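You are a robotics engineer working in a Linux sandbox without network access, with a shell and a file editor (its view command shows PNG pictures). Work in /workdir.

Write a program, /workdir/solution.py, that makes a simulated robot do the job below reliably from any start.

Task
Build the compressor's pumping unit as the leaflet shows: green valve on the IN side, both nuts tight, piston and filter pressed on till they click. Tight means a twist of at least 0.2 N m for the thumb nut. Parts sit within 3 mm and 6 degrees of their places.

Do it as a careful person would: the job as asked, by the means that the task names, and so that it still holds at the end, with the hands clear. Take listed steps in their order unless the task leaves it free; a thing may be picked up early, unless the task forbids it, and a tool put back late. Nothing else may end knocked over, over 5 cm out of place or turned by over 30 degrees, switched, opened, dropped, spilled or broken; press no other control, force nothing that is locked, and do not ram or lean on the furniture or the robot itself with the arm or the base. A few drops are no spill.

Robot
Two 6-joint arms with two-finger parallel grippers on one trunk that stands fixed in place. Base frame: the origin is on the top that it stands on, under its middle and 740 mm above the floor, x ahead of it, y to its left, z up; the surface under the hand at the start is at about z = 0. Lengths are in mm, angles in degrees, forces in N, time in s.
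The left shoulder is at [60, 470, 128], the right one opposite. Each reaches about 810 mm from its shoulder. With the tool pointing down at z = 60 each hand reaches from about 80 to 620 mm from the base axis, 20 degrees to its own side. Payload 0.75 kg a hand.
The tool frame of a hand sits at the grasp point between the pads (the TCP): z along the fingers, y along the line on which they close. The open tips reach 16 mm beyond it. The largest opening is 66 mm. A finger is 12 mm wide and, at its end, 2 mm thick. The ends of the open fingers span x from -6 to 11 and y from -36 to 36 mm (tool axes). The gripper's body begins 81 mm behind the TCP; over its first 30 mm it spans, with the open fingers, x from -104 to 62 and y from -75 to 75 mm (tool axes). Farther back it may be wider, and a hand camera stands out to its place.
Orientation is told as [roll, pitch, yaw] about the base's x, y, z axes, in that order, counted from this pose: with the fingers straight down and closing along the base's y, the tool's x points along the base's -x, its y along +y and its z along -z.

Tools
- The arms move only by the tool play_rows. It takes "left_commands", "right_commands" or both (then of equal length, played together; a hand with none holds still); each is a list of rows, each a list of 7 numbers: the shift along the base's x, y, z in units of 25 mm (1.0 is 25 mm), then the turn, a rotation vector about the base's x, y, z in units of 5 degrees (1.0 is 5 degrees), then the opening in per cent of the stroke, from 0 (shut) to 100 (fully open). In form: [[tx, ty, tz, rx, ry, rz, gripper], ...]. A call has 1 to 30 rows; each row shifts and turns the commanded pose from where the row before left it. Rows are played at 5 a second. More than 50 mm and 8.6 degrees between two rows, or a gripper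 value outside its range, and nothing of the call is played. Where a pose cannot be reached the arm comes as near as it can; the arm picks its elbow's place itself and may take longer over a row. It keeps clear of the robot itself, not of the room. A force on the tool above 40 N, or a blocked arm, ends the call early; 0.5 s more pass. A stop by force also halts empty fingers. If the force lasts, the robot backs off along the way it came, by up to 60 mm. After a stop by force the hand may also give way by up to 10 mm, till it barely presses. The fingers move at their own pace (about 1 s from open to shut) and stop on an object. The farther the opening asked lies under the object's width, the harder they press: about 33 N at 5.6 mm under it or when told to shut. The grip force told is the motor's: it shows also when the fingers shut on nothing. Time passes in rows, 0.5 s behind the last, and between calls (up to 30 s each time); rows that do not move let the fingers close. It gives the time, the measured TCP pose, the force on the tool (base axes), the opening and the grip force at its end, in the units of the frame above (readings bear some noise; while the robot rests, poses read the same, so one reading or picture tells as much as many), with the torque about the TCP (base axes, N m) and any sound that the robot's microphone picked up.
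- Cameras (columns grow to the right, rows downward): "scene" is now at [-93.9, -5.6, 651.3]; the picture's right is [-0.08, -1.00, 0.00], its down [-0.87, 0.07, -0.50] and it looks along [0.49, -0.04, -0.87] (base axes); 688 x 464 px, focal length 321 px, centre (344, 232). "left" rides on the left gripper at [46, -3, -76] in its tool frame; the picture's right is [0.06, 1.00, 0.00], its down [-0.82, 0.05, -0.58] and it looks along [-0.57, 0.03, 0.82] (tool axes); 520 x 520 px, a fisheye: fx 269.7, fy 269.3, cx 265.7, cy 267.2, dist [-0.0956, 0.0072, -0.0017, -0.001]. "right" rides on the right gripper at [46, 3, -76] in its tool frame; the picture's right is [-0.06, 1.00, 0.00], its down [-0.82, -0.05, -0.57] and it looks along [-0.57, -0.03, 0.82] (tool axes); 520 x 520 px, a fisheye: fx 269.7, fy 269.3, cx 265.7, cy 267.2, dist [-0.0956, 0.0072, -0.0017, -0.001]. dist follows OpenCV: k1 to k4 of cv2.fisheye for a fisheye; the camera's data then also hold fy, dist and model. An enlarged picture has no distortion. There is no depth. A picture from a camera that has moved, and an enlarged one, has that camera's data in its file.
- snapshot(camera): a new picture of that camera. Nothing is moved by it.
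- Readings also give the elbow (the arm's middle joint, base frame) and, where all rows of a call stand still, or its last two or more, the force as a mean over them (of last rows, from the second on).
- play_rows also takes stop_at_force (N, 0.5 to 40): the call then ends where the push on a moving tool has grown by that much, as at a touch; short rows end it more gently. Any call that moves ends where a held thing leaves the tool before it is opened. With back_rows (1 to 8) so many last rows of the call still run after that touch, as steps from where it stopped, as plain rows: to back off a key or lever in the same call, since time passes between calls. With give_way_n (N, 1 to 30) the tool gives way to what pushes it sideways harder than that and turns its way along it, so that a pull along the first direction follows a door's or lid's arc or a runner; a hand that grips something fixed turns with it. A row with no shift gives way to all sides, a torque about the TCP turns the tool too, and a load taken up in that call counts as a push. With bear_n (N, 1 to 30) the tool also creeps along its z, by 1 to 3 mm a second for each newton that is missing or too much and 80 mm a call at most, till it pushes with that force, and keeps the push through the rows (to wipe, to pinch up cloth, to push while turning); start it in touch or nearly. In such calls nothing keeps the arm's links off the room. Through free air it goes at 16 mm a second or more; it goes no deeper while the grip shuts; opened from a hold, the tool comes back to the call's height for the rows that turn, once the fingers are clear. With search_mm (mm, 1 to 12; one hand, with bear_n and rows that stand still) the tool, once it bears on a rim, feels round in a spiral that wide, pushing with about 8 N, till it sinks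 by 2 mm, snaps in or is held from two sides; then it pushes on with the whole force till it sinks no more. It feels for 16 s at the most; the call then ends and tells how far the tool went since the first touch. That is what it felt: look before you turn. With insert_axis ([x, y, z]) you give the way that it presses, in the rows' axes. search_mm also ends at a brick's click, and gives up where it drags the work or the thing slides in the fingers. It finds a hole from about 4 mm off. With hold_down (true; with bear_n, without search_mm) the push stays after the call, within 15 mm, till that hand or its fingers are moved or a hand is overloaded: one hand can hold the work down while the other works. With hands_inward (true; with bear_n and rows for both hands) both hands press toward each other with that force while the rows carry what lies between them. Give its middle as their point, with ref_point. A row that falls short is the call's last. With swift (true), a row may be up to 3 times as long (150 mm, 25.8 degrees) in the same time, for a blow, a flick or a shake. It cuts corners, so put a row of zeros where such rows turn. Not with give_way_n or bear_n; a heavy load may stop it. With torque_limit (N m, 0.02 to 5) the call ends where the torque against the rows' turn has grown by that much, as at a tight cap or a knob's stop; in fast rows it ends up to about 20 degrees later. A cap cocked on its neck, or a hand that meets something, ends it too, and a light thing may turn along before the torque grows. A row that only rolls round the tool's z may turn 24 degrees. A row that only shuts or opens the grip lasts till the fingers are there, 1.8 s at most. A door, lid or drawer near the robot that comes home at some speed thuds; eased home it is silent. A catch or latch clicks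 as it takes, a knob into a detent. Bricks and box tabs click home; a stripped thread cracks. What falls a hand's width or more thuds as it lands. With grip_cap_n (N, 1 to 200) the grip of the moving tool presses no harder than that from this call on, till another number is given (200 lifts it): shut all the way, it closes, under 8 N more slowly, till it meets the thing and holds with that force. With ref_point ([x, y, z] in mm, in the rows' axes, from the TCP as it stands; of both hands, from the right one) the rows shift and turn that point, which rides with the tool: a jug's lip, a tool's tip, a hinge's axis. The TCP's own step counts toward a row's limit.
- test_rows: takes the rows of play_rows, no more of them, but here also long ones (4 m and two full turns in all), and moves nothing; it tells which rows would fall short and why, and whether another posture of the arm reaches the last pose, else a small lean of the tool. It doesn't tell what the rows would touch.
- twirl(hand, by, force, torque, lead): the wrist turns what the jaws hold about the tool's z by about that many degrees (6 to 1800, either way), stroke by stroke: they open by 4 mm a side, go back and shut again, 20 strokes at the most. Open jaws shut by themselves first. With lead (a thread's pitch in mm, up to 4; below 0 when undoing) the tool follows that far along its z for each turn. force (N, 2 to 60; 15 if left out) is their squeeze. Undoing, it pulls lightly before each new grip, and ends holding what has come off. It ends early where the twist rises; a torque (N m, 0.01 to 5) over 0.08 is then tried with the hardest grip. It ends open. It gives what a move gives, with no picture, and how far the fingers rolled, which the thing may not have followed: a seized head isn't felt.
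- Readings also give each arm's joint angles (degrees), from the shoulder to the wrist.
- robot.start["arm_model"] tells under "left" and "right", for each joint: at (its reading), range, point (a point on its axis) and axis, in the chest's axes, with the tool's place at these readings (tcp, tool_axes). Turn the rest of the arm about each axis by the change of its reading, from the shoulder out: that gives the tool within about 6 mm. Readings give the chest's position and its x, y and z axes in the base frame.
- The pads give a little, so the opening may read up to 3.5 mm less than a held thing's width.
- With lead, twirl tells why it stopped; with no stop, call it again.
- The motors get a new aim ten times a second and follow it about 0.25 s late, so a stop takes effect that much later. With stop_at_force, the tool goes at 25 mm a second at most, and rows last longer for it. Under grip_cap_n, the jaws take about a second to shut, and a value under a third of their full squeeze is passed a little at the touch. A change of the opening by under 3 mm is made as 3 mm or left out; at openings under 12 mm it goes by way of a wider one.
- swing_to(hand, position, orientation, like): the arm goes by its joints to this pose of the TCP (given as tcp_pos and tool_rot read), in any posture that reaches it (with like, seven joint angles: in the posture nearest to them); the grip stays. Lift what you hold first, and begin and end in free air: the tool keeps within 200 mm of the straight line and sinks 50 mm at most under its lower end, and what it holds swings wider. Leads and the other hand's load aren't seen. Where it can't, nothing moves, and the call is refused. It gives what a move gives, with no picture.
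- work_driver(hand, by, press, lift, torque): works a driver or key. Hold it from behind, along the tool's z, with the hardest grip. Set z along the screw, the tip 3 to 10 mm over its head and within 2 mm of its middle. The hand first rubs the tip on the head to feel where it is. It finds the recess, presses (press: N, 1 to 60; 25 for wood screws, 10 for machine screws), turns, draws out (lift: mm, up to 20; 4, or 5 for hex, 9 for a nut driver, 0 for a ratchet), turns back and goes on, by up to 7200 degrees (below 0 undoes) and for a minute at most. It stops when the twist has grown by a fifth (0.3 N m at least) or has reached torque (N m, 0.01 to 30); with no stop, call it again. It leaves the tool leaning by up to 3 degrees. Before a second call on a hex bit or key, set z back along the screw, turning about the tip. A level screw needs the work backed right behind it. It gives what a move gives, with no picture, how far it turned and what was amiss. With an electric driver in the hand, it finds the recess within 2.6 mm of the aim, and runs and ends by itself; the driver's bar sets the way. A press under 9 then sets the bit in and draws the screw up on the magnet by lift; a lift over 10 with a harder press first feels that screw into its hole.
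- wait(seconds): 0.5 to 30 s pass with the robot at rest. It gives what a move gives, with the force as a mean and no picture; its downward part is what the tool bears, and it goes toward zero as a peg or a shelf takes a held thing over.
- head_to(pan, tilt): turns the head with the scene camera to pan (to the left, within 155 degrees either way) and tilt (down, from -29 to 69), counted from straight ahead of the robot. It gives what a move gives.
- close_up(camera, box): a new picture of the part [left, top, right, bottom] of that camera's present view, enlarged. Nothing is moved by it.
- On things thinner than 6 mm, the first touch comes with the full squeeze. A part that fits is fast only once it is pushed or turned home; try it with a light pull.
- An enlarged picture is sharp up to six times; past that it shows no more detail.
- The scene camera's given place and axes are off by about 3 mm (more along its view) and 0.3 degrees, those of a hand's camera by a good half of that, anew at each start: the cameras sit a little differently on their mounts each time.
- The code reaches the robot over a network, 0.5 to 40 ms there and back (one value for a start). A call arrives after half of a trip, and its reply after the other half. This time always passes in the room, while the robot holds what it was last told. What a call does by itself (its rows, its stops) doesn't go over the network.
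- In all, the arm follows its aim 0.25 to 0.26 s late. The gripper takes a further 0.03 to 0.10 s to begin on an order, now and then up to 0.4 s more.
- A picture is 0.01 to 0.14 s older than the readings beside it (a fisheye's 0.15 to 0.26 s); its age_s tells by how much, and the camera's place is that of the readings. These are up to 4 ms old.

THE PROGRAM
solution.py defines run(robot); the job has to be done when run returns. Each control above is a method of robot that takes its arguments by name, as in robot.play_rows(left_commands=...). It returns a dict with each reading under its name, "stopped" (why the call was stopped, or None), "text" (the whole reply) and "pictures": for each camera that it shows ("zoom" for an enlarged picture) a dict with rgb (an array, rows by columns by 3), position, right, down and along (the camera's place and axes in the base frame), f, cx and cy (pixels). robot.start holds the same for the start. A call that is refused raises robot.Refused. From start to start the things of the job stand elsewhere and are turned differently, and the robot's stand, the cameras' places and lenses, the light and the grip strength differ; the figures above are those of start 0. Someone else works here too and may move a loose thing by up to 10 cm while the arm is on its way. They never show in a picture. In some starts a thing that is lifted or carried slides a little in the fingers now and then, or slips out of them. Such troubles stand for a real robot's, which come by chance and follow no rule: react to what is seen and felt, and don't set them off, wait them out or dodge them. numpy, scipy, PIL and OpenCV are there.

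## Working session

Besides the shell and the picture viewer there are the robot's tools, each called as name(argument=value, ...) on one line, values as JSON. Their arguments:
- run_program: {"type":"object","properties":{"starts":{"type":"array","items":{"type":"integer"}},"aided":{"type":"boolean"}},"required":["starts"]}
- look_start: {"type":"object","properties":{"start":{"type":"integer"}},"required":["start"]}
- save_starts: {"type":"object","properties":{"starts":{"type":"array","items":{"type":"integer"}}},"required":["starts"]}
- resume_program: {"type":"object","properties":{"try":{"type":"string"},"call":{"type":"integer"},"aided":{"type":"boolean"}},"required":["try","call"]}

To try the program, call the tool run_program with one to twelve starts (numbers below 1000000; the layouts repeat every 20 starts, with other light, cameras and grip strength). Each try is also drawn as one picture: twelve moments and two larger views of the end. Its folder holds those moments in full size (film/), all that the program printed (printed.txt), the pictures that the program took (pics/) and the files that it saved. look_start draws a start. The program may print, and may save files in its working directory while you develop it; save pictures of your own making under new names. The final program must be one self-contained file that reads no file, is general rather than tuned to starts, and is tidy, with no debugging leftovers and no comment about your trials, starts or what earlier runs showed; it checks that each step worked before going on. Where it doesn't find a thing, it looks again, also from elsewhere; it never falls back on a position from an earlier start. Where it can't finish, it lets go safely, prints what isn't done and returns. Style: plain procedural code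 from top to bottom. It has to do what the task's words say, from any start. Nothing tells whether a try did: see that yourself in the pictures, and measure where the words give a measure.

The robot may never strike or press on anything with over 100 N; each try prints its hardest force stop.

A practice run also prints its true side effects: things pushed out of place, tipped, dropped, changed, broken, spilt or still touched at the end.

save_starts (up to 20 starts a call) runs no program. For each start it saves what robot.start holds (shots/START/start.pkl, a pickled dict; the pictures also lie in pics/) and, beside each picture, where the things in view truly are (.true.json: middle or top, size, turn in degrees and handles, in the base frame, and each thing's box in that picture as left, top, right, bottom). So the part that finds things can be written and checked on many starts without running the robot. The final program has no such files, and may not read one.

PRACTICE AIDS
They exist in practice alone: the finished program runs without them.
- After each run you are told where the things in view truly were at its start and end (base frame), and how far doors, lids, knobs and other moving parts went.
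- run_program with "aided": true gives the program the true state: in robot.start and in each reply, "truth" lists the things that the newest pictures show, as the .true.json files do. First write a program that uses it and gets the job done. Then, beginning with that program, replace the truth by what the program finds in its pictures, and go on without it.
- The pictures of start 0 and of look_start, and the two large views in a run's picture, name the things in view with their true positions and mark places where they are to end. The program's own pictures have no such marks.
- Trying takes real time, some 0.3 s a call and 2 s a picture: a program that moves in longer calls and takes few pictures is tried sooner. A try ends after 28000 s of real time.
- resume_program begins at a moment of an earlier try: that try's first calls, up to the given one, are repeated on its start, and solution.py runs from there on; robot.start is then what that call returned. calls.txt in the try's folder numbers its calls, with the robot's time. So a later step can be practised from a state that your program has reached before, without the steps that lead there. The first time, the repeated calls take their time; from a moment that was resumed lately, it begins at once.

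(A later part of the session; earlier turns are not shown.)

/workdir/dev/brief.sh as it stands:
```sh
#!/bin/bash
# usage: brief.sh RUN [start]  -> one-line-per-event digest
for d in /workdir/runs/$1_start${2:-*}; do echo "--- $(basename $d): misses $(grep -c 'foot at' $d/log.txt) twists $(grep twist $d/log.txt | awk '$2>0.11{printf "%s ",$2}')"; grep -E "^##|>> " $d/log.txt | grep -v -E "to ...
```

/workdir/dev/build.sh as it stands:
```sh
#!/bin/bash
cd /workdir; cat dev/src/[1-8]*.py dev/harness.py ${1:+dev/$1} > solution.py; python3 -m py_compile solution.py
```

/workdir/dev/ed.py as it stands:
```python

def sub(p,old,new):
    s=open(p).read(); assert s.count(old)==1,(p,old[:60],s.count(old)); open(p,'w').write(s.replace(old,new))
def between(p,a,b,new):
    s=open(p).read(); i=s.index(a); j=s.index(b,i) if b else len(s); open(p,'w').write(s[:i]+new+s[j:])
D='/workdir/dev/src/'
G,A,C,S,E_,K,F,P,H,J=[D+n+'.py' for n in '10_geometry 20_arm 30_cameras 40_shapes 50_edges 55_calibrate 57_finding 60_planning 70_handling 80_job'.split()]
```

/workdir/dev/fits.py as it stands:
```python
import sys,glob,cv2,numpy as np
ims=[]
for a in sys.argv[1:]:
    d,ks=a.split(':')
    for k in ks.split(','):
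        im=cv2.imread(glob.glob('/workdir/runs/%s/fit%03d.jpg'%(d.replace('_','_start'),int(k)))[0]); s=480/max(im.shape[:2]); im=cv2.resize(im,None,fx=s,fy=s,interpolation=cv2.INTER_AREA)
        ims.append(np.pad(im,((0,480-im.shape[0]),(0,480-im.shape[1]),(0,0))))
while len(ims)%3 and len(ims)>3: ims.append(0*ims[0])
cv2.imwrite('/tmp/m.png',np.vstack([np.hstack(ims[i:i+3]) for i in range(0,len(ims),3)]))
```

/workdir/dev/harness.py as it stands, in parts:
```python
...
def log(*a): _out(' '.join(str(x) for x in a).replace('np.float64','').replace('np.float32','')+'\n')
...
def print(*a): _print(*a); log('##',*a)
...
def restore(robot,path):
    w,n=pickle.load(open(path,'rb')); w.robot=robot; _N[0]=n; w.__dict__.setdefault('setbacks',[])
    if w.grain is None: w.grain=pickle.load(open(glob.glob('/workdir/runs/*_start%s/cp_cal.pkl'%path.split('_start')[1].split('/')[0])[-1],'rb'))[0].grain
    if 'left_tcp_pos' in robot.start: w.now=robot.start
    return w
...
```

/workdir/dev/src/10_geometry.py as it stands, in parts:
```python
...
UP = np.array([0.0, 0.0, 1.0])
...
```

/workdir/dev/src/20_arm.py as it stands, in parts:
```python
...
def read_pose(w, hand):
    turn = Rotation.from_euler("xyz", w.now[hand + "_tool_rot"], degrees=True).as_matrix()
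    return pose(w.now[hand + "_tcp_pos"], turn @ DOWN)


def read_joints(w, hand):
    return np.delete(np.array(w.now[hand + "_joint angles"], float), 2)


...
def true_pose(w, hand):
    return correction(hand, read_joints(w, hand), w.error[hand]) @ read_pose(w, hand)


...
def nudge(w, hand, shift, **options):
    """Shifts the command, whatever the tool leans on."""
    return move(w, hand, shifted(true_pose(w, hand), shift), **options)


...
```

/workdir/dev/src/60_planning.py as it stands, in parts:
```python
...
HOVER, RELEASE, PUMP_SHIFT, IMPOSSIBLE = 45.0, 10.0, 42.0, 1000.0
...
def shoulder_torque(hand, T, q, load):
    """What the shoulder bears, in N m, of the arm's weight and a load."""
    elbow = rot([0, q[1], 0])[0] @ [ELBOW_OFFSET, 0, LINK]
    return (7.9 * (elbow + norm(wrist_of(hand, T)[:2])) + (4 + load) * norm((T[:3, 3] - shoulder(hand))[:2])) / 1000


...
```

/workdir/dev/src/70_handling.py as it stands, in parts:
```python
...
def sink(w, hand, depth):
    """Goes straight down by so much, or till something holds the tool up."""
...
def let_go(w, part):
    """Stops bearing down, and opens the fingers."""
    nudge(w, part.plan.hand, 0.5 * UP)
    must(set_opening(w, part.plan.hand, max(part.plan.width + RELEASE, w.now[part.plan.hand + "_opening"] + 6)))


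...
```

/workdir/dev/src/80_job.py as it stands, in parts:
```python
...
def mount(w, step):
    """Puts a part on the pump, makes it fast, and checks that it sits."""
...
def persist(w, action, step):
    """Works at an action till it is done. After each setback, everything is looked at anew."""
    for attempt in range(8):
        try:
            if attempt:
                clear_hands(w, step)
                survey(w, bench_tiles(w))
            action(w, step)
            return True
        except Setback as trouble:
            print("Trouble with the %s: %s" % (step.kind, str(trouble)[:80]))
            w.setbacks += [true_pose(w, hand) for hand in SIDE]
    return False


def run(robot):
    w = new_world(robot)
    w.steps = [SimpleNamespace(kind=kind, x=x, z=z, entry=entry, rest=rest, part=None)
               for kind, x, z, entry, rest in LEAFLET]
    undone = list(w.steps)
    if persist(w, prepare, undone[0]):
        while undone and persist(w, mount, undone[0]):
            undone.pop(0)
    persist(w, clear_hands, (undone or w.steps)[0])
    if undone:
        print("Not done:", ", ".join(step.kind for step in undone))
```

```bash
cd /workdir; python3 - <<'EOF'
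exec(open('/workdir/dev/ed.py').read())
sub(J,'''        except Setback as trouble:
''','''        except (Setback, ValueError) as trouble:
''')
sub(J,'''def run(robot):
''','''def give_up(w, undone):
    """Lowers what a hand could not take elsewhere till it rests, lets go, and tells what is left to do."""
    for part in [part for part in w.parts if part.place == "hand"]:
        with suppress(Setback):
            sink(w, part.plan.hand, true_pose(w, part.plan.hand)[2, 3])
        with suppress(Setback):
            let_go(w, part)
            nudge(w, part.plan.hand, HOVER * UP)
    print("Not done:", ", ".join(step.kind for step in undone))


def run(robot):
''')
sub(J,'''    if undone:
        print("Not done:", ", ".join(step.kind for step in undone))
''','''    if undone:
        give_up(w, undone)
''')
EOF
tail -30 dev/src/80_job.py; dev/build.sh
```

```text
            action(w, step)
            return True
        except (Setback, ValueError) as trouble:
            print("Trouble with the %s: %s" % (step.kind, str(trouble)[:80]))
            w.setbacks += [true_pose(w, hand) for hand in SIDE]
    return False


def give_up(w, undone):
    """Lowers what a hand could not take elsewhere till it rests, lets go, and tells what is left to do."""
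    for part in [part for part in w.parts if part.place == "hand"]:
        with suppress(Setback):
            sink(w, part.plan.hand, true_pose(w, part.plan.hand)[2, 3])
        with suppress(Setback):
            let_go(w, part)
            nudge(w, part.plan.hand, HOVER * UP)
    print("Not done:", ", ".join(step.kind for step in undone))


def run(robot):
    w = new_world(robot)
    w.steps = [SimpleNamespace(kind=kind, x=x, z=z, entry=entry, rest=rest, part=None)
               for kind, x, z, entry, rest in LEAFLET]
    undone = list(w.steps)
    if persist(w, prepare, undone[0]):
        while undone and persist(w, mount, undone[0]):
            undone.pop(0)
    persist(w, clear_hands, (undone or w.steps)[0])
    if undone:
        give_up(w, undone)
```

run_program(starts=[98,84,92,96,99,62,65,67,68,73])

```text
start 98: the program ran to its end; ended at 1255 s after 763 calls; force stops 1, the hardest at 40 N; side effects: none; picture: runs/059_start98/film.png
truly, at the start (base frame, mm): cylinder liner middle [84.0, 37.0, 25.0], turned -87.0 degrees; finned cylinder middle [93.0, 185.0, 23.0], turned 96.0 degrees; valve plate middle [231.0, 248.0, 5.0], turned 70.0 degrees; inlet valve middle [254.0, 0.0, 10.0], turned -16.0 degrees; outlet valve middle [339.0, -258.0, 10.0], turned 56.0 degrees; cylinder head middle [236.0, -521.0, 18.0], turned -145.0 degrees; black spacer middle [391.0, -375.0, 4.0], turned -178.0 degrees; black spacer middle [259.0, -430.0, 4.0], turned 147.0 degrees; piston middle [338.0, 2.0, 14.0], turned 85.0 degrees; thumb nut middle [313.0, -301.0, 7.0], turned 90.0 degrees; thumb nut middle [351.0, -167.0, 7.0], turned -18.0 degrees; intake filter middle [175.0, -390.0, 15.0], turned -47.0 degrees; regulator bonnet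 middle [305.0, 520.0, 32.0], turned -90.0 degrees; pressure gauge middle [190.0, 523.0, 43.0], turned -90.0 degrees; valve plunger middle [280.0, 650.0, 25.0], turned -90.0 degrees; wooden stand middle [190.0, 575.0, 11.0], turned -90.0 degrees
truly, at the end (base frame, mm): cylinder liner middle [217.0, -119.0, 87.0], turned -131.0 degrees; finned cylinder middle [217.0, -119.0, 89.0], turned 88.0 degrees; valve plate middle [217.0, -118.0, 117.0], turned 88.0 degrees; cylinder head middle [218.0, -119.0, 140.0], turned -92.0 degrees; black spacer middle [217.0, -153.0, 150.0], turned -164.0 degrees; piston middle [218.0, -119.0, 86.0], turned 97.0 degrees; thumb nut middle [219.0, -85.0, 160.0], turned -121.0 degrees; thumb nut middle [216.0, -153.0, 160.0], turned 118.0 degrees; intake filter middle [218.0, -119.0, 168.0], turned 168.0 degrees; pressure gauge middle [190.0, 523.0, 43.0], turned -90.0 degrees; regulator bonnet middle [305.0, 520.0, 32.0], turned -90.0 degrees; blue coupler middle [190.0, 627.0, 34.0], turned -90.0 degrees; wooden stand middle [190.0, 575.0, 11.0], turned -90.0 degrees; valve plunger middle [280.0, 650.0, 25.0], turned -90.0 degrees; leaflet middle [535.0, -197.0, 133.0], turned -84.0 degrees; regulator block middle [210.0, 800.0, 19.0], turned -90.0 degrees
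Trouble with the finned cylinder: stopped in row 3 (right hand): the force on the tool passed its limit at 40 N (t

start 84: the program ran to its end; ended at 1548 s after 990 calls; force stops 0; side effects: none; picture: runs/059_start84/film.png
truly, at the start (base frame, mm): cylinder liner middle [201.0, 357.0, 25.0], turned 50.0 degrees; finned cylinder middle [162.0, 238.0, 23.0], turned -25.0 degrees; valve plate middle [259.0, 74.0, 5.0], turned -157.0 degrees; inlet valve middle [114.0, -220.0, 10.0], turned -148.0 degrees; outlet valve middle [157.0, 137.0, 10.0], turned -38.0 degrees; cylinder head middle [240.0, -163.0, 18.0], turned 26.0 degrees; black spacer middle [22.0, 123.0, 4.0], turned -8.0 degrees; black spacer middle [-49.0, -198.0, 4.0], turned -2.0 degrees; piston middle [39.0, 286.0, 14.0], turned 106.0 degrees; thumb nut middle [236.0, -69.0, 7.0], turned 157.0 degrees; thumb nut middle [420.0, -219.0, 7.0], turned -144.0 degrees; intake filter middle [128.0, -274.0, 15.0], turned -156.0 degrees; leaflet middle [452.0, 52.0, 133.0], turned -96.0 degrees; pump crankcase middle [130.0, 30.0, 81.0], turned -90.0 degrees
truly, at the end (base frame, mm): finned cylinder middle [152.0, 32.0, 89.0], turned 87.0 degrees; valve plate middle [152.0, 32.0, 117.0], turned 87.0 degrees; cylinder head middle [152.0, 30.0, 140.0], turned 87.0 degrees; thumb nut middle [154.0, 65.0, 160.0], turned -174.0 degrees; thumb nut middle [151.0, -3.0, 160.0], turned -68.0 degrees; intake filter middle [152.0, 30.0, 168.0], turned 34.0 degrees; regulator bonnet middle [205.0, 670.0, 32.0], turned -90.0 degrees; wooden stand middle [90.0, 725.0, 11.0], turned -90.0 degrees

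start 92: the program ran to its end; ended at 1282 s after 798 calls; force stops 0; side effects: none; picture: runs/059_start92/film.png
truly, at the start (base frame, mm): cylinder liner middle [340.0, 179.0, 25.0], turned 129.0 degrees; finned cylinder middle [34.0, 152.0, 23.0], turned 146.0 degrees; valve plate middle [306.0, 14.0, 5.0], turned -53.0 degrees; inlet valve middle [72.0, -225.0, 10.0], turned 147.0 degrees; outlet valve middle [236.0, -330.0, 10.0], turned 52.0 degrees; cylinder head middle [193.0, -175.0, 18.0], turned 82.0 degrees; black spacer middle [312.0, -329.0, 4.0], turned -62.0 degrees; black spacer middle [127.0, -271.0, 4.0], turned 87.0 degrees; piston middle [177.0, 224.0, 14.0], turned 130.0 degrees; thumb nut middle [72.0, -37.0, 7.0], turned -20.0 degrees; thumb nut middle [42.0, -104.0, 7.0], turned 43.0 degrees; intake filter middle [315.0, -167.0, 15.0], turned 7.0 degrees; regulator bonnet middle [255.0, 620.0, 32.0], turned -90.0 degrees; pressure gauge middle [140.0, 623.0, 43.0], turned -90.0 degrees; leaflet middle [510.0, -76.0, 133.0], turned -93.0 degrees; wooden stand middle [140.0, 675.0, 11.0], turned -90.0 degrees
truly, at the end (base frame, mm): finned cylinder middle [191.0, 0.0, 89.0], turned -93.0 degrees; valve plate middle [192.0, 0.0, 117.0], turned -93.0 degrees; cylinder head middle [191.0, -1.0, 140.0], turned 87.0 degrees; black spacer middle [194.0, 34.0, 150.0], turned 24.0 degrees; black spacer middle [190.0, -34.0, 150.0], turned 53.0 degrees; thumb nut middle [190.0, -34.0, 160.0], turned -174.0 degrees; thumb nut middle [194.0, 33.0, 160.0], turned 88.0 degrees; intake filter middle [191.0, -1.0, 168.0], turned 122.0 degrees; regulator bonnet middle [255.0, 620.0, 32.0], turned -90.0 degrees; pressure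 gauge middle [140.0, 623.0, 43.0], turned -90.0 degrees; wooden stand middle [140.0, 675.0, 11.0], turned -90.0 degrees; blue coupler middle [140.0, 727.0, 34.0], turned -90.0 degrees; valve plunger middle [230.0, 750.0, 25.0], turned -90.0 degrees

start 96: the program ran to its end; ended at 664 s after 445 calls; force stops 0; side effects: none; picture: runs/059_start96/film.png
truly, at the start (base frame, mm): cylinder liner middle [323.0, 9.0, 25.0], turned 162.0 degrees; finned cylinder middle [251.0, 224.0, 23.0], turned -154.0 degrees; valve plate middle [47.0, 313.0, 5.0], turned -65.0 degrees; inlet valve middle [295.0, -266.0, 10.0], turned 86.0 degrees; outlet valve middle [245.0, -187.0, 10.0], turned 111.0 degrees; cylinder head middle [179.0, -220.0, 18.0], turned 87.0 degrees; black spacer middle [71.0, -181.0, 4.0], turned -66.0 degrees; black spacer middle [267.0, -19.0, 4.0], turned 127.0 degrees; piston middle [157.0, 229.0, 14.0], turned 173.0 degrees; thumb nut middle [151.0, -374.0, 7.0], turned 149.0 degrees; thumb nut middle [-48.0, -273.0, 7.0], turned -54.0 degrees; intake filter middle [2.0, -138.0, 15.0], turned -78.0 degrees; regulator bonnet middle [255.0, 620.0, 32.0], turned -90.0 degrees; pressure gauge middle [140.0, 623.0, 43.0], turned -90.0 degrees; wooden stand middle [140.0, 675.0, 11.0], turned -90.0 degrees; blue coupler middle [140.0, 727.0, 34.0], turned -90.0 degrees
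truly, at the end (base frame, mm): cylinder liner middle [153.0, -38.0, 87.0], turned -151.0 degrees; finned cylinder middle [243.0, 145.0, 23.0], turned 149.0 degrees; valve plate middle [47.0, 313.0, 5.0], turned -65.0 degrees; inlet valve middle [295.0, -266.0, 10.0], turned 86.0 degrees; outlet valve middle [245.0, -187.0, 10.0], turned 111.0 degrees; cylinder head middle [179.0, -220.0, 18.0], turned 87.0 degrees; black spacer middle [71.0, -181.0, 4.0], turned -66.0 degrees; black spacer middle [267.0, -19.0, 4.0], turned 127.0 degrees; piston middle [152.0, -38.0, 86.0], turned 118.0 degrees; thumb nut middle [151.0, -374.0, 7.0], turned 149.0 degrees; thumb nut middle [-48.0, -273.0, 7.0], turned -54.0 degrees; intake filter middle [2.0, -138.0, 15.0], turned -78.0 degrees; regulator bonnet middle [255.0, 620.0, 32.0], turned -90.0 degrees; pressure gauge middle [140.0, 623.0, 43.0], turned -90.0 degrees; wooden stand middle [140.0, 675.0, 11.0], turned -90.0 degrees; valve plunger middle [230.0, 750.0, 25.0], turned -90.0 degrees
Trouble with the finned cylinder: the hand cannot get to its place
Trouble with the finned cylinder: the pump is not where it was
Trouble with the finned cylinder: the pump is not where it was
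Trouble with the finned cylinder: the pump is not where it was
Trouble with the finned cylinder: the pump is not where it was
Trouble with the finned cylinder: the pump is not where it was
Trouble with the finned cylinder: the pump is not where it was
Trouble with the finned cylinder: the pump is not where it was
Not done: finned cylinder, valve plate, green valve, red valve, head, spacer, spacer, nut, nut, filter

start 99: the program ran to its end; ended at 1550 s after 1007 calls; force stops 0; side effects: none; picture: runs/059_start99/film.png
truly, at the start (base frame, mm): cylinder liner middle [288.0, 286.0, 25.0], turned -62.0 degrees; finned cylinder middle [-16.0, 222.0, 23.0], turned -126.0 degrees; valve plate middle [289.0, 166.0, 5.0], turned -61.0 degrees; inlet valve middle [291.0, 67.0, 10.0], turned 35.0 degrees; outlet valve middle [333.0, -274.0, 10.0], turned -98.0 degrees; cylinder head middle [-6.0, -273.0, 18.0], turned 128.0 degrees; black spacer middle [304.0, -88.0, 4.0], turned -131.0 degrees; black spacer middle [438.0, -157.0, 4.0], turned 95.0 degrees; piston middle [119.0, 233.0, 14.0], turned 62.0 degrees; thumb nut middle [269.0, -312.0, 7.0], turned -152.0 degrees; thumb nut middle [84.0, -90.0, 7.0], turned -168.0 degrees; intake filter middle [396.0, -241.0, 15.0], turned 69.0 degrees; leaflet middle [487.0, 116.0, 133.0], turned -84.0 degrees; pump crankcase middle [180.0, -20.0, 81.0], turned -90.0 degrees
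truly, at the end (base frame, mm): finned cylinder middle [170.0, -21.0, 89.0], turned -91.0 degrees; valve plate middle [170.0, -19.0, 117.0], turned -91.0 degrees; cylinder head middle [170.0, -19.0, 140.0], turned 89.0 degrees; black spacer middle [171.0, 13.0, 150.0], turned 168.0 degrees; black spacer middle [170.0, -53.0, 150.0], turned 126.0 degrees; thumb nut middle [171.0, 14.0, 160.0], turned 152.0 degrees; thumb nut middle [169.0, -54.0, 160.0], turned -99.0 degrees; intake filter middle [170.0, -19.0, 168.0], turned -92.0 degrees; regulator bonnet middle [255.0, 620.0, 32.0], turned -90.0 degrees; pressure gauge middle [140.0, 623.0, 43.0], turned -90.0 degrees; wooden stand middle [140.0, 675.0, 11.0], turned -90.0 degrees; blue coupler middle [140.0, 727.0, 34.0], turned -90.0 degrees; valve plunger middle [230.0, 750.0, 25.0], turned -90.0 degrees
Trouble with the nut: the nut does not sit on its place

start 62: the program ran to its end; ended at 1343 s after 812 calls; force stops 0; side effects: none; picture: runs/059_start62/film.png
truly, at the start (base frame, mm): cylinder liner middle [488.0, 392.0, 25.0], turned -88.0 degrees; finned cylinder middle [390.0, 205.0, 23.0], turned -82.0 degrees; valve plate middle [153.0, 148.0, 5.0], turned 59.0 degrees; inlet valve middle [413.0, -306.0, 10.0], turned -2.0 degrees; outlet valve middle [193.0, -193.0, 10.0], turned 13.0 degrees; cylinder head middle [83.0, -112.0, 18.0], turned -165.0 degrees; black spacer middle [108.0, -285.0, 4.0], turned -126.0 degrees; black spacer middle [352.0, -62.0, 4.0], turned -128.0 degrees; piston middle [185.0, 313.0, 14.0], turned -134.0 degrees; thumb nut middle [433.0, -79.0, 7.0], turned 150.0 degrees; thumb nut middle [334.0, -200.0, 7.0], turned 130.0 degrees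; intake filter middle [94.0, 28.0, 15.0], turned 36.0 degrees; pump crankcase middle [280.0, 80.0, 81.0], turned -90.0 degrees; leaflet middle [574.0, -41.0, 133.0], turned -87.0 degrees
truly, at the end (base frame, mm): finned cylinder middle [270.0, 82.0, 89.0], turned -90.0 degrees; valve plate middle [271.0, 82.0, 117.0], turned 89.0 degrees; cylinder head middle [271.0, 81.0, 140.0], turned 89.0 degrees; thumb nut middle [271.0, 115.0, 160.0], turned -93.0 degrees; thumb nut middle [270.0, 47.0, 160.0], turned -77.0 degrees; intake filter middle [271.0, 81.0, 168.0], turned 42.0 degrees; pressure gauge middle [240.0, 723.0, 43.0], turned -90.0 degrees; regulator bonnet middle [355.0, 720.0, 32.0], turned -90.0 degrees; wooden stand middle [240.0, 775.0, 11.0], turned -90.0 degrees; blue coupler middle [240.0, 827.0, 34.0], turned -90.0 degrees
Trouble with the nut: stopped in row 5 (left hand): the held thing left the tool; the commanded pose i

start 65: the program ran to its end; ended at 1095 s after 703 calls; force stops 0; side effects: none; picture: runs/059_start65/film.png
truly, at the start (base frame, mm): cylinder liner middle [84.0, 191.0, 25.0], turned -123.0 degrees; finned cylinder middle [353.0, 26.0, 23.0], turned 176.0 degrees; valve plate middle [454.0, 257.0, 5.0], turned -150.0 degrees; inlet valve middle [155.0, 96.0, 10.0], turned 148.0 degrees; outlet valve middle [140.0, -107.0, 10.0], turned 35.0 degrees; cylinder head middle [17.0, -120.0, 18.0], turned -13.0 degrees; black spacer middle [354.0, -191.0, 4.0], turned -140.0 degrees; black spacer middle [296.0, -399.0, 4.0], turned 118.0 degrees; piston middle [265.0, 327.0, 14.0], turned 137.0 degrees; thumb nut middle [313.0, -209.0, 7.0], turned -92.0 degrees; thumb nut middle [359.0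, -289.0, 7.0], turned 132.0 degrees; intake filter middle [70.0, -241.0, 15.0], turned 99.0 degrees; pump crankcase middle [230.0, -20.0, 81.0], turned -90.0 degrees; leaflet middle [540.0, -36.0, 133.0], turned -87.0 degrees
truly, at the end (base frame, mm): cylinder liner middle [219.0, -21.0, 87.0], turned -147.0 degrees; finned cylinder middle [220.0, -21.0, 89.0], turned 88.0 degrees; valve plate middle [219.0, -21.0, 117.0], turned -91.0 degrees; inlet valve middle [220.0, -9.0, 126.0], turned 176.0 degrees; outlet valve middle [219.0, -32.0, 126.0], turned 123.0 degrees; cylinder head middle [220.0, -21.0, 140.0], turned -92.0 degrees; piston middle [219.0, -21.0, 86.0], turned 76.0 degrees; thumb nut middle [218.0, -55.0, 160.0], turned 53.0 degrees; thumb nut middle [220.0, 13.0, 160.0], turned -68.0 degrees; intake filter middle [220.0, -21.0, 168.0], turned 60.0 degrees; pressure gauge middle [190.0, 623.0, 43.0], turned -90.0 degrees; regulator bonnet middle [305.0, 620.0, 32.0], turned -90.0 degrees; wooden stand middle [190.0, 675.0, 11.0], turned -90.0 degrees
Trouble with the liner: the liner is not where it was
Trouble with the valve plate: stopped in row 4 (left hand): the held thing left the tool; the commanded pose i

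start 67: the program ran to its end; ended at 1087 s after 682 calls; force stops 0; side effects: none; picture: runs/059_start67/film.png
truly, at the start (base frame, mm): cylinder liner middle [283.0, 336.0, 25.0], turned -133.0 degrees; finned cylinder middle [353.0, 245.0, 23.0], turned 165.0 degrees; valve plate middle [402.0, 113.0, 5.0], turned -64.0 degrees; inlet valve middle [146.0, 16.0, 10.0], turned -75.0 degrees; outlet valve middle [186.0, 29.0, 10.0], turned -94.0 degrees; cylinder head middle [242.0, -171.0, 18.0], turned -23.0 degrees; black spacer middle [332.0, -201.0, 4.0], turned 8.0 degrees; black spacer middle [438.0, -122.0, 4.0], turned 180.0 degrees; piston middle [263.0, 224.0, 14.0], turned 62.0 degrees; thumb nut middle [326.0, -344.0, 7.0], turned 129.0 degrees; thumb nut middle [439.0, -43.0, 7.0], turned 120.0 degrees; intake filter middle [11.0, -180.0, 15.0], turned 76.0 degrees; pump crankcase middle [280.0, -20.0, 81.0], turned -90.0 degrees; leaflet middle [587.0, 100.0, 133.0], turned -85.0 degrees
truly, at the end (base frame, mm): cylinder liner middle [267.0, -29.0, 87.0], turned -180.0 degrees; finned cylinder middle [267.0, -29.0, 89.0], turned 88.0 degrees; valve plate middle [267.0, -29.0, 117.0], turned -93.0 degrees; inlet valve middle [268.0, -18.0, 126.0], turned -17.0 degrees; outlet valve middle [266.0, -41.0, 126.0], turned -96.0 degrees; cylinder head middle [266.0, -30.0, 140.0], turned 87.0 degrees; black spacer middle [265.0, -62.0, 150.0], turned 22.0 degrees; black spacer middle [269.0, 4.0, 150.0], turned -169.0 degrees; thumb nut middle [269.0, 5.0, 160.0], turned -71.0 degrees; thumb nut middle [265.0, -63.0, 160.0], turned -106.0 degrees; intake filter middle [266.0, -30.0, 168.0], turned 61.0 degrees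; pressure gauge middle [240.0, 623.0, 43.0], turned -90.0 degrees; regulator bonnet middle [355.0, 620.0, 32.0], turned -90.0 degrees; wooden stand middle [240.0, 675.0, 11.0], turned -90.0 degrees; blue coupler middle [240.0, 727.0, 34.0], turned -90.0 degrees; valve plunger middle [330.0, 750.0, 25.0], turned -90.0 degrees

start 68: the program ran to its end; ended at 1277 s after 785 calls; force stops 0; side effects: none; picture: runs/059_start68/film.png
truly, at the start (base frame, mm): cylinder liner middle [236.0, 152.0, 25.0], turned -22.0 degrees; finned cylinder middle [427.0, 205.0, 23.0], turned -116.0 degrees; valve plate middle [334.0, 245.0, 5.0], turned -100.0 degrees; inlet valve middle [272.0, -153.0, 10.0], turned 91.0 degrees; outlet valve middle [510.0, 65.0, 10.0], turned 118.0 degrees; cylinder head middle [391.0, -176.0, 18.0], turned -92.0 degrees; black spacer middle [321.0, -158.0, 4.0], turned 163.0 degrees; black spacer middle [238.0, -36.0, 4.0], turned 58.0 degrees; piston middle [493.0, 308.0, 14.0], turned 17.0 degrees; thumb nut middle [149.0, -68.0, 7.0], turned -76.0 degrees; thumb nut middle [341.0, -354.0, 7.0], turned -24.0 degrees; intake filter middle [440.0, 106.0, 15.0], turned -121.0 degrees; pump crankcase middle [330.0, 30.0, 81.0], turned -90.0 degrees; leaflet middle [652.0, -26.0, 133.0], turned -89.0 degrees
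truly, at the end (base frame, mm): finned cylinder middle [310.0, 11.0, 89.0], turned 81.0 degrees; valve plate middle [311.0, 11.0, 117.0], turned -99.0 degrees; cylinder head middle [311.0, 10.0, 140.0], turned -99.0 degrees; black spacer middle [305.0, -22.0, 150.0], turned 170.0 degrees; thumb nut middle [316.0, 44.0, 160.0], turned 130.0 degrees; thumb nut middle [306.0, -23.0, 160.0], turned 84.0 degrees; intake filter middle [311.0, 10.0, 168.0], turned 22.0 degrees; pressure gauge middle [290.0, 673.0, 43.0], turned -90.0 degrees; regulator bonnet middle [405.0, 670.0, 32.0], turned -90.0 degrees; wooden stand middle [290.0, 725.0, 11.0], turned -90.0 degrees; blue coupler middle [290.0, 777.0, 34.0], turned -90.0 degrees; valve plunger middle [380.0, 800.0, 25.0], turned -90.0 degrees
Trouble with the nut: the pump is not where it was

start 73: the program ran to its end; ended at 1434 s after 816 calls; force stops 1, the hardest at 40 N; side effects: none; picture: runs/059_start73/film.png
truly, at the start (base frame, mm): cylinder liner middle [411.0, 257.0, 25.0], turned 23.0 degrees; finned cylinder middle [332.0, 213.0, 23.0], turned 87.0 degrees; valve plate middle [218.0, 304.0, 5.0], turned -126.0 degrees; inlet valve middle [231.0, -209.0, 10.0], turned 56.0 degrees; outlet valve middle [392.0, 3.0, 10.0], turned 92.0 degrees; cylinder head middle [184.0, -97.0, 18.0], turned -174.0 degrees; black spacer middle [174.0, -25.0, 4.0], turned -75.0 degrees; black spacer middle [220.0, -342.0, 4.0], turned 28.0 degrees; piston middle [338.0, -118.0, 14.0], turned -57.0 degrees; thumb nut middle [381.0, -287.0, 7.0], turned 25.0 degrees; thumb nut middle [84.0, -187.0, 7.0], turned 168.0 degrees; intake filter middle [315.0, -183.0, 15.0], turned 29.0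 degrees; pump crankcase middle [280.0, 30.0, 81.0], turned -90.0 degrees; leaflet middle [604.0, 18.0, 133.0], turned -88.0 degrees
truly, at the end (base frame, mm): finned cylinder middle [269.0, 34.0, 89.0], turned 89.0 degrees; valve plate middle [270.0, 35.0, 117.0], turned -90.0 degrees; cylinder head middle [270.0, 34.0, 140.0], turned 89.0 degrees; thumb nut middle [270.0, 68.0, 160.0], turned 102.0 degrees; thumb nut middle [269.0, 0.0, 160.0], turned 141.0 degrees; intake filter middle [270.0, 34.0, 168.0], turned -18.0 degrees; pressure gauge middle [240.0, 673.0, 43.0], turned -90.0 degrees; regulator bonnet middle [355.0, 670.0, 32.0], turned -90.0 degrees; wooden stand middle [240.0, 725.0, 11.0], turned -90.0 degrees; blue coupler middle [240.0, 777.0, 34.0], turned -90.0 degrees; valve plunger middle [330.0, 800.0, 25.0], turned -90.0 degrees
Trouble with the valve plate: the valve plate is not where it was
Trouble with the nut: stopped in row 3 (right hand): the force on the tool passed its limit at 40 N (t
Trouble with the nut: stopped in row 5 (left hand): the held thing left the tool; the commanded pose i
```

```bash
cd /workdir; dev/brief.sh 059; cut -c1-210 runs/059_start96/log.txt | sed -n 1,200p | grep -n "" | sed -n 20,90p
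```

```text
--- 059_start62: misses 12 twists 0.12 0.25 0.25 0.25 0.12 0.14 0.25 0.23 0.20 0.26 
  >> 387 play_rows stopped in row 5 (left hand): the held thing left the tool; the commanded pose is now the measured one
--- 059_start65: misses 12 twists 0.12 0.25 0.36 0.27 0.12 0.32 0.36 0.21 
  >> 163 play_rows stopped in row 4 (left hand): the held thing left the tool; the commanded pose is now the measured one; thud
--- 059_start67: misses 12 twists 0.12 0.30 0.32 0.35 0.12 0.25 0.25 0.30 
--- 059_start68: misses 12 twists 0.12 0.25 0.22 0.24 0.20 0.12 0.26 0.22 0.27 
--- 059_start73: misses 12 twists 0.12 0.23 0.24 0.25 0.27 0.12 0.29 0.20 0.28 
  >> 361 play_rows stopped in row 3 (right hand): the force on the tool passed its limit at 40 N (the readings are from after the
  >> 394 play_rows stopped in row 5 (left hand): the held thing left the tool; the commanded pose is now the measured one
--- 059_start84: misses 14 twists 0.12 0.28 0.27 0.28 0.12 0.27 0.29 0.29 
--- 059_start92: misses 12 twists 0.12 0.27 0.24 0.20 0.24 0.12 0.26 0.22 0.21 0.22 0.26 
--- 059_start96: misses 6 twists 
## Not done: finned cylinder, valve plate, green valve, red valve, head, spacer, spacer, nut, nut, filter
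--- 059_start98: misses 12 twists 0.12 0.32 0.20 0.26 0.12 0.27 0.18 0.23 0.26 
  >> 137 play_rows stopped in row 3 (right hand): the force on the tool passed its limit at 40 N (the readings are from after the
--- 059_start99: misses 13 twists 0.12 0.27 0.23 0.32 0.12 0.26 0.27 0.27 0.12 0.29 0.32 0.26 
  >> 252 play_rows right hand out of reach, approached as f:row 3 (row 3: the arm would meet the robot's body; short by 4.0 mm and 0.0 degrees)
  >> 253 play_rows right hand out of reach, approached as f:row 3 (row 3: the arm would meet the robot's body; short by 4.0 mm and 0.0 degrees)
20:  gripped 37.3 27.0 [-1.1 -1.1 -2.2]
21:[5]  fit crankcase [-0.2 -1.3  0.2] [ 0.  -0.  -0.5] [0.93] 226
22:[6]  fit liner [ 0.2 -0.7 -0.2] [ 0.3  0.1 -0. ] [0.97] 354
23:  settle [-1.1 -1.9  9.6] [-0.5 -0.3  0.4]
24:  sink 9>9.6 16>15.8 16>14.9 4>1.6 left 0.5 [1.2, 2.3, 11.0]
25:  foot at [ 0.3 -0.5  0.5]
26:[7]  seated 0.0 [-0.4 -0.6  1.5] 0.97 319
27:== checkpoint 1 call 94 t 171.4
28:finned cylinder left leans 25/25 cost 0.7/2.9 True   t 179.9 call 98
29:[8]  locate finned cylinder [-0.2  0.7  1.1] 0.89
30:  settle [ 0.5 -0.9  8.3] [ 0.  -0.5  0.3]
31:  gripped 51.8 29.6 [ 0.4 -0.3  0.2]
32:[9]  fit crankcase [ 0.5 -1.3  0.1] [ 0.  -0.   0.1] [0.98] 38
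33:[10]  fit finned cylinder [-0.2 -0.2 -0.2] [-0.1 -0.2  0.1] [0.91] 351
34:  settle [0.3 0.7 6.8] [1.3 0.9 1.7] [ 0.  -0.3  1.6]
35:  sink 9>6.5 16>0.3 left 94.8 [-0.8, 5.5, 15.6]
36:  foot at [-0.4 -1.1 94.9]
37:[11]  fit crankcase [ 0.1  1.9 -0.2] [ 0.  -0.   0.6] [0.75, 0.75] 120
38:[12]  fit finned cylinder [-0.1  1.5  0.2] [ 2.7  0.1 -0.2] [0.92] 344
39:  settle [-11.8  -1.8   8.9] [1.1 1.2 0.2] [-0.1  0.5  2.9] [ 0.3 -0.   2.1]
40:  sink 9>6.2 16>0.1 left 95.9 [-0.4, 2.0, 15.8]
41:  foot at [ 0.3 -3.3 96.1]
42:[13]  fit crankcase [-8.9 -6.8 -0.7] [-0.  -0.  -1.4] [0.52, 0.68] 125
43:[14]  fit finned cylinder [-0.1 -0.   0.1] [-0.   0.2 -0. ] [0.92] 343
44:  settle [-5.9 -1.4  6.8] [4.8 1.2 0. ] [ 2.8  0.8 -0.7] [ 5.6  1.8 -0.6] [6.6 0.6 2.5] [5.2 0.3 0.9] [10.7  2.9 -2. ]
45:## Trouble with the finned cylinder: the hand cannot get to its place
46:[15]  fit finned cylinder [-0.4  0.2 -0.1] [0.4 0.7 0. ] [0.94] 336
47:  sink 9>8.6 16>15.6 9>5.1 4>0.1 3>0.2 left 1.3 [-3.2, 4.2, 16.9]
48:survey cra[155 -27] hea[ 179 -218] nut[ 154 -372] nut[ -46 -273] fin[244 138] val[ 43 313] spa[266 -16] spa[  71 -180] red[ 246 -185] gre[ 297 -263] fil[   8 -159]L missing []
49:finned cylinder left leans -30/-30 cost 0.7/3.4 True   t 263.2 call 167
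50:[16]  locate finned cylinder [ 0.7  0.7 -0.1] 0.99
51:  settle [-2.   1.6  8.1] [ 0.2  0.  -0.2]
52:  gripped 51.8 30.2 [-0.1  0.6 -1.8]
53:[17]  fit crankcase [0. 0. 0.] [0. 0. 0.] [-0.02, -0.06] 6
54:## Trouble with the finned cylinder: the pump is not where it was
55:[18]  fit finned cylinder [-1.   0.3  0.6] [-0.   0.1 -0.3] [0.98] 332
56:  sink 9>8.2 16>17.4 8>4.6 4>0.3 3>0.0 left 1.4 [0.8, 0.9, 18.1]
57:survey cra[155 -27] hea[ 179 -219] nut[ 154 -372] nut[ -46 -273] fin[242 144] spa[266 -16] val[ 43 313] spa[  71 -180] red[ 246 -185] fil[   8 -159]L gre[ 297 -263] missing []
58:finned cylinder left leans -30/-30 cost 0.7/3.4 True   t 317.9 call 205
59:[19]  locate finned cylinder [ 0.6  0.6 -0.1] 0.99
60:  settle [-0.7  0.9  9.4] [-0.2  0.3 -1. ]
61:  gripped 51.8 29.9 [-0.5  0.3 -1.4]
62:[20]  fit crankcase [0. 0. 0.] [0. 0. 0.] [-0.02, -0.06] 5
63:## Trouble with the finned cylinder: the pump is not where it was
64:[21]  fit finned cylinder [-0.9  0.1  1. ] [ 0.   0.2 -0.4] [0.98] 332
65:  sink 9>8.3 16>16.0 9>4.9 4>0.0 4>0.1 left 1.5 [2.5, -1.0, 20.4]
66:survey cra[155 -27] hea[ 179 -219] nut[ 154 -372] nut[ -46 -273] fin[244 143] val[ 43 313] spa[266 -16] spa[  71 -180] gre[ 297 -263] red[ 246 -185] fil[   8 -159]L missing []
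67:finned cylinder left leans -30/-30 cost 0.7/3.4 True   t 372.4 call 243
68:[22]  locate finned cylinder [ 0.6  0.5 -0.1] 0.99
69:  settle [-0.8  1.4  8.1] [0.8 0.6 0.1]
70:  gripped 51.8 29.3 [ 0.4  0.5 -0.4]
71:[23]  fit crankcase [0. 0. 0.] [0. 0. 0.] [-0.02, -0.06] 4
72:## Trouble with the finned cylinder: the pump is not where it was
73:[24]  fit finned cylinder [-1.   0.2  0.8] [ 0.   0.1 -0.5] [0.98] 332
74:  sink 9>8.9 16>16.3 7>3.2 4>0.0 4>0.2 left 1.7 [1.7, -0.2, 18.4]
75:survey cra[155 -27] hea[ 179 -219] nut[ 154 -372] nut[ -46 -273] fin[243 144] val[ 43 313] spa[266 -16] spa[  71 -180] gre[ 297 -263] red[ 246 -185] fil[   8 -159]L missing []
76:finned cylinder left leans -30/-30 cost 0.7/3.4 True   t 427.6 call 281
77:[25]  locate finned cylinder [ 0.8  0.5 -0.1] 0.98
78:  settle [-2.5  0.6  8.8] [ 0.2 -0.2  0.4]
79:  gripped 51.8 29.8 [ 0.1 -0.1 -0.6]
80:[26]  fit crankcase [0. 0. 0.] [0. 0. 0.] [-0.02, -0.06] 0
81:## Trouble with the finned cylinder: the pump is not where it was
82:[27]  fit finned cylinder [-0.9  0.2  0.9] [ 0.2  0.  -0.1] [0.98] 332
83:  sink 9>8.9 16>16.4 8>4.3 4>0.1 4>0.1 left 1.6 [1.1, 0.8, 18.3]
84:survey cra[155 -27] hea[ 179 -218] nut[ 153 -372] nut[ -46 -273] fin[241 145] val[ 43 313] spa[  71 -180] spa[267 -16] red[ 246 -185] gre[ 297 -263] fil[   8 -159]L missing []
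85:finned cylinder left leans 30/30 cost 0.8/4.9 True   t 482.7 call 319
86:[28]  locate finned cylinder [1.  0.5 0.7] 0.91
87:  settle [-0.2 -0.1  9.6] [-0.5  0.1  0.3]
88:  gripped 51.8 29.9 [-0.3 -0.1  0. ]
89:[29]  fit crankcase [ 0.7 -0.5  0.1] [-0.  -0.  -0.1] [0.98] 28
90:[30]  fit finned cylinder [-0.4  0.4 -0.1] [-0.3  0.3 -0. ] [0.94] 336
```

```bash
cd /workdir; python3 dev/fits.py 059_96:9,10,11,12,13,17; cut -c1-210 runs/059_start96/log.txt | sed -n '1,19p;90,120p'
```

```text
  labels 1.25 -1
  look for ['spacer'] [278.8 -26.5]
survey cra[169 -19] hea[ 179 -218] nut[ -46 -273] nut[ 154 -372] spa[  71 -180] fin[248 227] val[ 43 313] gre[ 297 -263] lin[322  12] red[ 246 -185] fil[   8 -159]L pis[154 230] spa[267 -16] missing []
== checkpoint cal call 39 t 66.7
piston left leans 15/15 cost 0.2/1.9 True   t 66.7 call 40
[0]  locate piston [0.8 0.8 1.1] 0.94
  settle [-0.2 -1.1  9.4] [0.6 1.2 0. ]
  gripped 30.2 26.9 [ 0.7  1.3 -0.2]
[1]  fit crankcase [ 0.6  0.1 -0.3] [ 0.   0.  -0.1] [0.97] 274
[2]  fit piston [-0.   0.8 -0.1] [ 0.2 -0.  -0. ] [0.95] 274
  settle [-1.4  2.1  8.1] [ 1.2 -0.3  0.8] [-0.7 -0.5  0.1]
  >> 61 play_rows snap
  sink 9>6.1 15>9.3 5>1.5 4>2.9 left -1.1 [-0.8, 6.5, 18.5]
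  foot at [-0.9 -1.4 -1.1]
[3]  seated 0.0 [ 0.5 -0.9  1.5] 0.9 279
== checkpoint 0 call 65 t 125.3
liner right leans 5/5 cost 0.0/1.2 True   t 135.7 call 69
[4]  locate liner [-0.1  0.3  0.6] 0.97
  settle [-1.9 -0.2  8.3] [ 2.  -0.6  0.2] [-0.4  0.  -1.2]
[30]  fit finned cylinder [-0.4  0.4 -0.1] [-0.3  0.3 -0. ] [0.94] 336
  settle [0.5 0.  9.1] [-1.1  1.2  2.7] [ 0.2 -0.1  1.5]
  sink 9>6.4 16>0.6 left 94.5 [-2.2, 7.0, 15.4]
  foot at [-0.5 -2.  94.6]
[31]  fit crankcase [-0.   0.3 -0.3] [-0. -0. -0.] [0.98] 94
[32]  fit finned cylinder [0.2 1.2 0.3] [ 2.  -0.3 -0.3] [0.94] 336
  settle [-17.3  -5.7   8.6] [1.9 1.1 0. ] [-0.7 -0.2  0.5]
  sink 9>4.2 5>0.1 left 96.2 [1.1, -3.0, 8.5]
  foot at [-1.2 -2.5 96.3]
[33]  fit crankcase [-1.   0.2 -0. ] [ 0.   0.  -0.1] [0.45, 0.37] 21
## Trouble with the finned cylinder: the pump is not where it was
[34]  fit finned cylinder [-0.8  0.5 -0.1] [0.8 1.4 0.1] [0.92] 336
  sink 9>9.0 16>16.4 8>4.2 4>0.2 3>0.3 left 0.9 [-5.9, 7.1, 17.0]
survey cra[152 -37] hea[ 179 -219] fin[242 139] nut[ 154 -372] nut[ -46 -273] spa[266 -16] val[ 43 313] spa[  71 -180] red[ 246 -185] gre[ 297 -263] fil[   8 -159]L missing []
finned cylinder left leans -30/-30 cost 0.7/4.9 True   t 557.7 call 377
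[35]  locate finned cylinder [ 0.9  0.5 -0.4] 0.99
  settle [-0.8  0.6  9.4] [ 0.2 -0.2 -0.5]
  gripped 51.8 29.9 [ 0.1 -0.3 -0.7]
[36]  fit crankcase [0. 0. 0.] [0. 0. 0.] [-0.02, -0.06] 0
## Trouble with the finned cylinder: the pump is not where it was
[37]  fit finned cylinder [-1.   0.2  0.9] [ 0.   0.  -0.2] [0.98] 332
  sink 9>8.2 16>16.4 8>4.3 4>0.0 4>0.1 left 1.8 [2.9, -2.8, 18.5]
survey cra[152 -37] hea[ 179 -219] nut[ 154 -372] fin[244 145] nut[ -46 -273] spa[266 -16] val[ 43 313] spa[  71 -180] red[ 246 -185] gre[ 297 -263] fil[   8 -159]L missing []
finned cylinder left leans -30/-30 cost 0.7/6.4 True   t 610.7 call 415
[38]  locate finned cylinder [ 0.7  0.5 -0.2] 0.99
  settle [-2.2  0.6  9.4] [ 0.9 -0.2  0.6]
  gripped 52.0 30.0 [ 0.8 -0.1  0.5]
[39]  fit crankcase [0. 0. 0.] [0. 0. 0.] [-0.02, -0.06] 9
## Trouble with the finned cylinder: the pump is not where it was
[40]  fit finned cylinder [-0.9  0.2  0.8] [0.1 0.2 0.1] [0.98] 332
  sink 9>8.3 16>15.4 8>4.8 4>0.0 4>0.1 left 1.4 [0.5, -0.7, 20.4]
```

View /tmp/m.png

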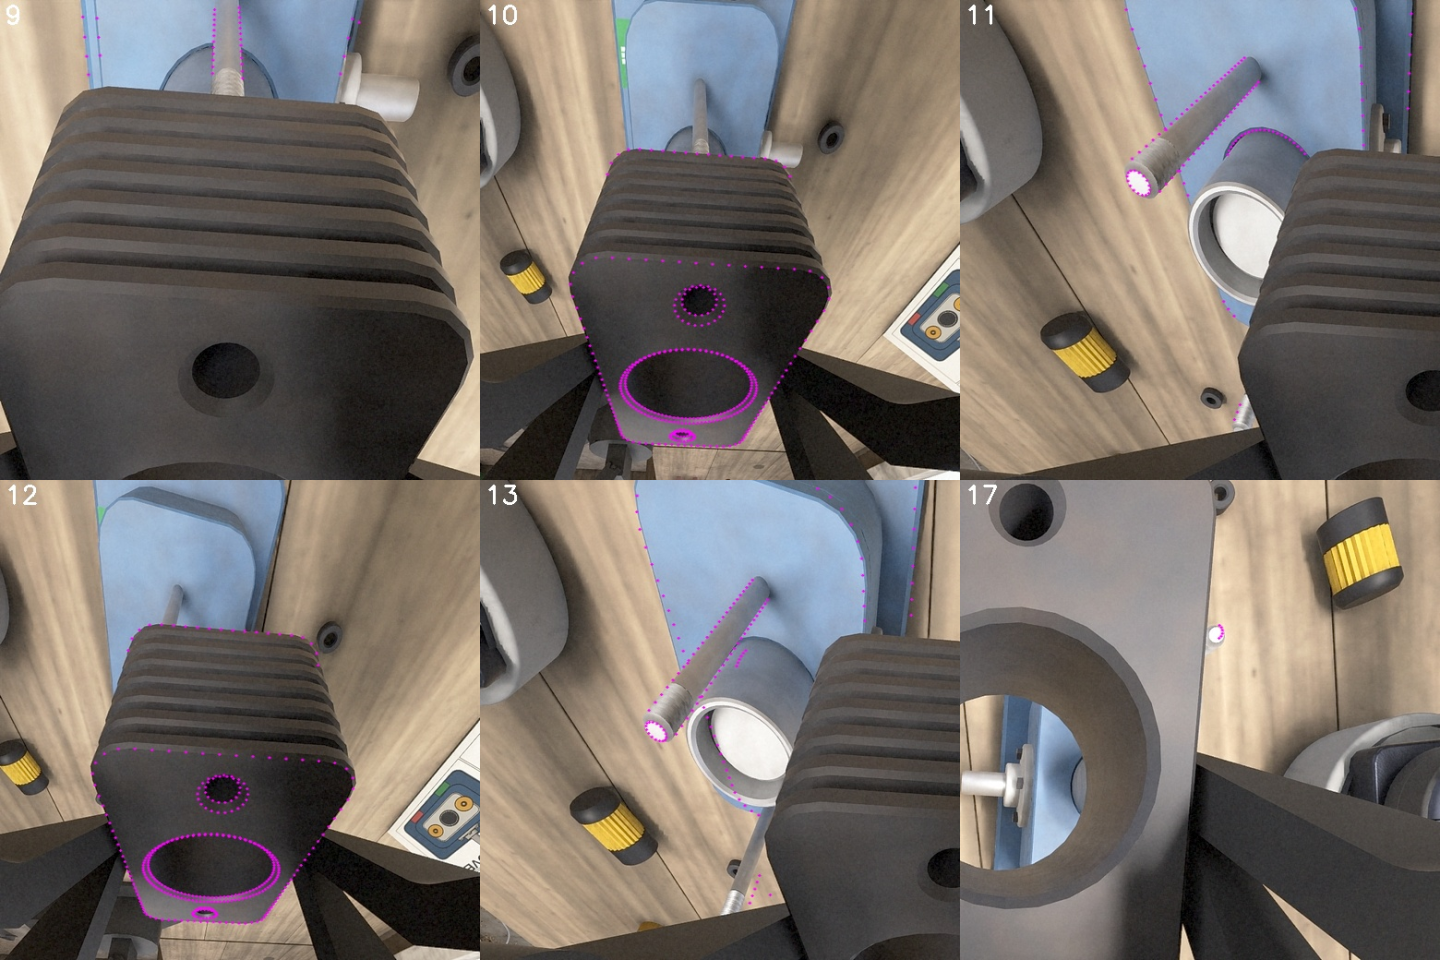

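```bash
cd /workdir; ls runs/059_start96 | head -20 | tr '\n' ' '; sed -n '104,150p' runs/059_start96/calls.txt | cut -c1-220
```

```text
calls.txt cp_0.pkl cp_1.pkl cp_cal.pkl film film.png fit000.jpg fit001.jpg fit002.jpg fit003.jpg fit004.jpg fit005.jpg fit006.jpg fit007.jpg fit008.jpg fit009.jpg fit010.jpg fit011.jpg fit012.jpg fit013.jpg 104 189.4 s play_rows
105 190.6 s play_rows
106 192.5 s play_rows
107 194.8 s play_rows
108 198.9 s play_rows
109 200.0 s play_rows
110 200.0 s snapshot
111 200.9 s close_up
112 200.9 s close_up
113 201.9 s play_rows
114 203.3 s play_rows
115 204.8 s play_rows
116 205.9 s play_rows
117 207.5 s play_rows
118 209.0 s play_rows
119 209.0 s snapshot
120 211.2 s play_rows
121 211.2 s close_up
122 212.6 s play_rows
123 212.7 s close_up
124 214.0 s play_rows
125 215.7 s play_rows
126 217.2 s play_rows
127 218.8 s play_rows
128 219.9 s play_rows
129 221.4 s play_rows
130 222.8 s play_rows
131 222.8 s snapshot
132 225.0 s play_rows
133 225.0 s close_up
134 226.5 s play_rows
135 226.5 s close_up
136 227.7 s play_rows
137 229.3 s play_rows
138 230.8 s play_rows
139 232.3 s play_rows
140 233.8 s play_rows
141 235.4 s play_rows
142 236.9 s play_rows
143 238.7 s play_rows
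144 241.0 s play_rows
145 243.7 s play_rows
146 243.7 s close_up
147 245.0 s play_rows
148 246.1 s play_rows
149 247.6 s play_rows
150 248.8 s play_rows
```

```bash
cd /workdir; cat dev/expF.py; cat > dev/expG.py <<'EOF'
_call2=call
def call(w,name,**a):
    r=_call2(w,name,**a)
    if name=='play_rows':
        h='left' if 'left_commands' in a else 'right'
        tr=[(x['name'][:6],np.round(x['centre'],1).tolist()) for x in r.get('truth',[]) if 'crank' in x['name'] or 'finned' in x['name']]
        log('   .',_N[0],h[0],len(a[h+'_commands']),true_pose(w,h)[:3,3],read_joints(w,h),np.array(r[h+'_ft_force']),'tq %.1f'%shoulder_torque(h,read_pose(w,h),read_joints(w,h),6.2),tr)
    return r
def run(robot):
    w=restore(robot,'/workdir/runs/059_start96/cp_1.pkl')
    try: mount(w,w.steps[2])
    except Setback as t: print(t)
EOF
dev/build.sh expG.py
```

```text
def run(robot):
    w=restore(robot,'/workdir/runs/052_start63/cp_cal.pkl')
    for kind,lean in (('piston',60),('liner',50),('green valve',70),('red valve',-55),('spacer',75)):
      try:
        part=[p for p in w.parts if p.kind==kind][0]; H=room(w,part)
        want=-20*np.sign(lean)*(abs(lean)>55)
        plan=min((p for p in picks_of(w,part,H) if p.clean),key=lambda p:p.cost+abs(lean_of(p.tool)-want)/5+strain(w,p.hand,p.tool@screw([0,0,0,0,-lean,0])))
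        pick_up(w,part,plan); h=plan.hand
        T=shifted(plan.tool@screw([0,0,0,0,-lean,0]),30*UP); log(kind,lean_of(T))
        move(w,h,shifted(T,30*UP),T,rest=2); set_opening(w,h,66); nudge(w,h,80*UP); part.place='bench'
      except Setback as e: log(e)
    park(w,*SIDE); survey(w,bench_tiles(w)); checkpoint(w,'toppled')
    work(w,w.steps[:9])
```

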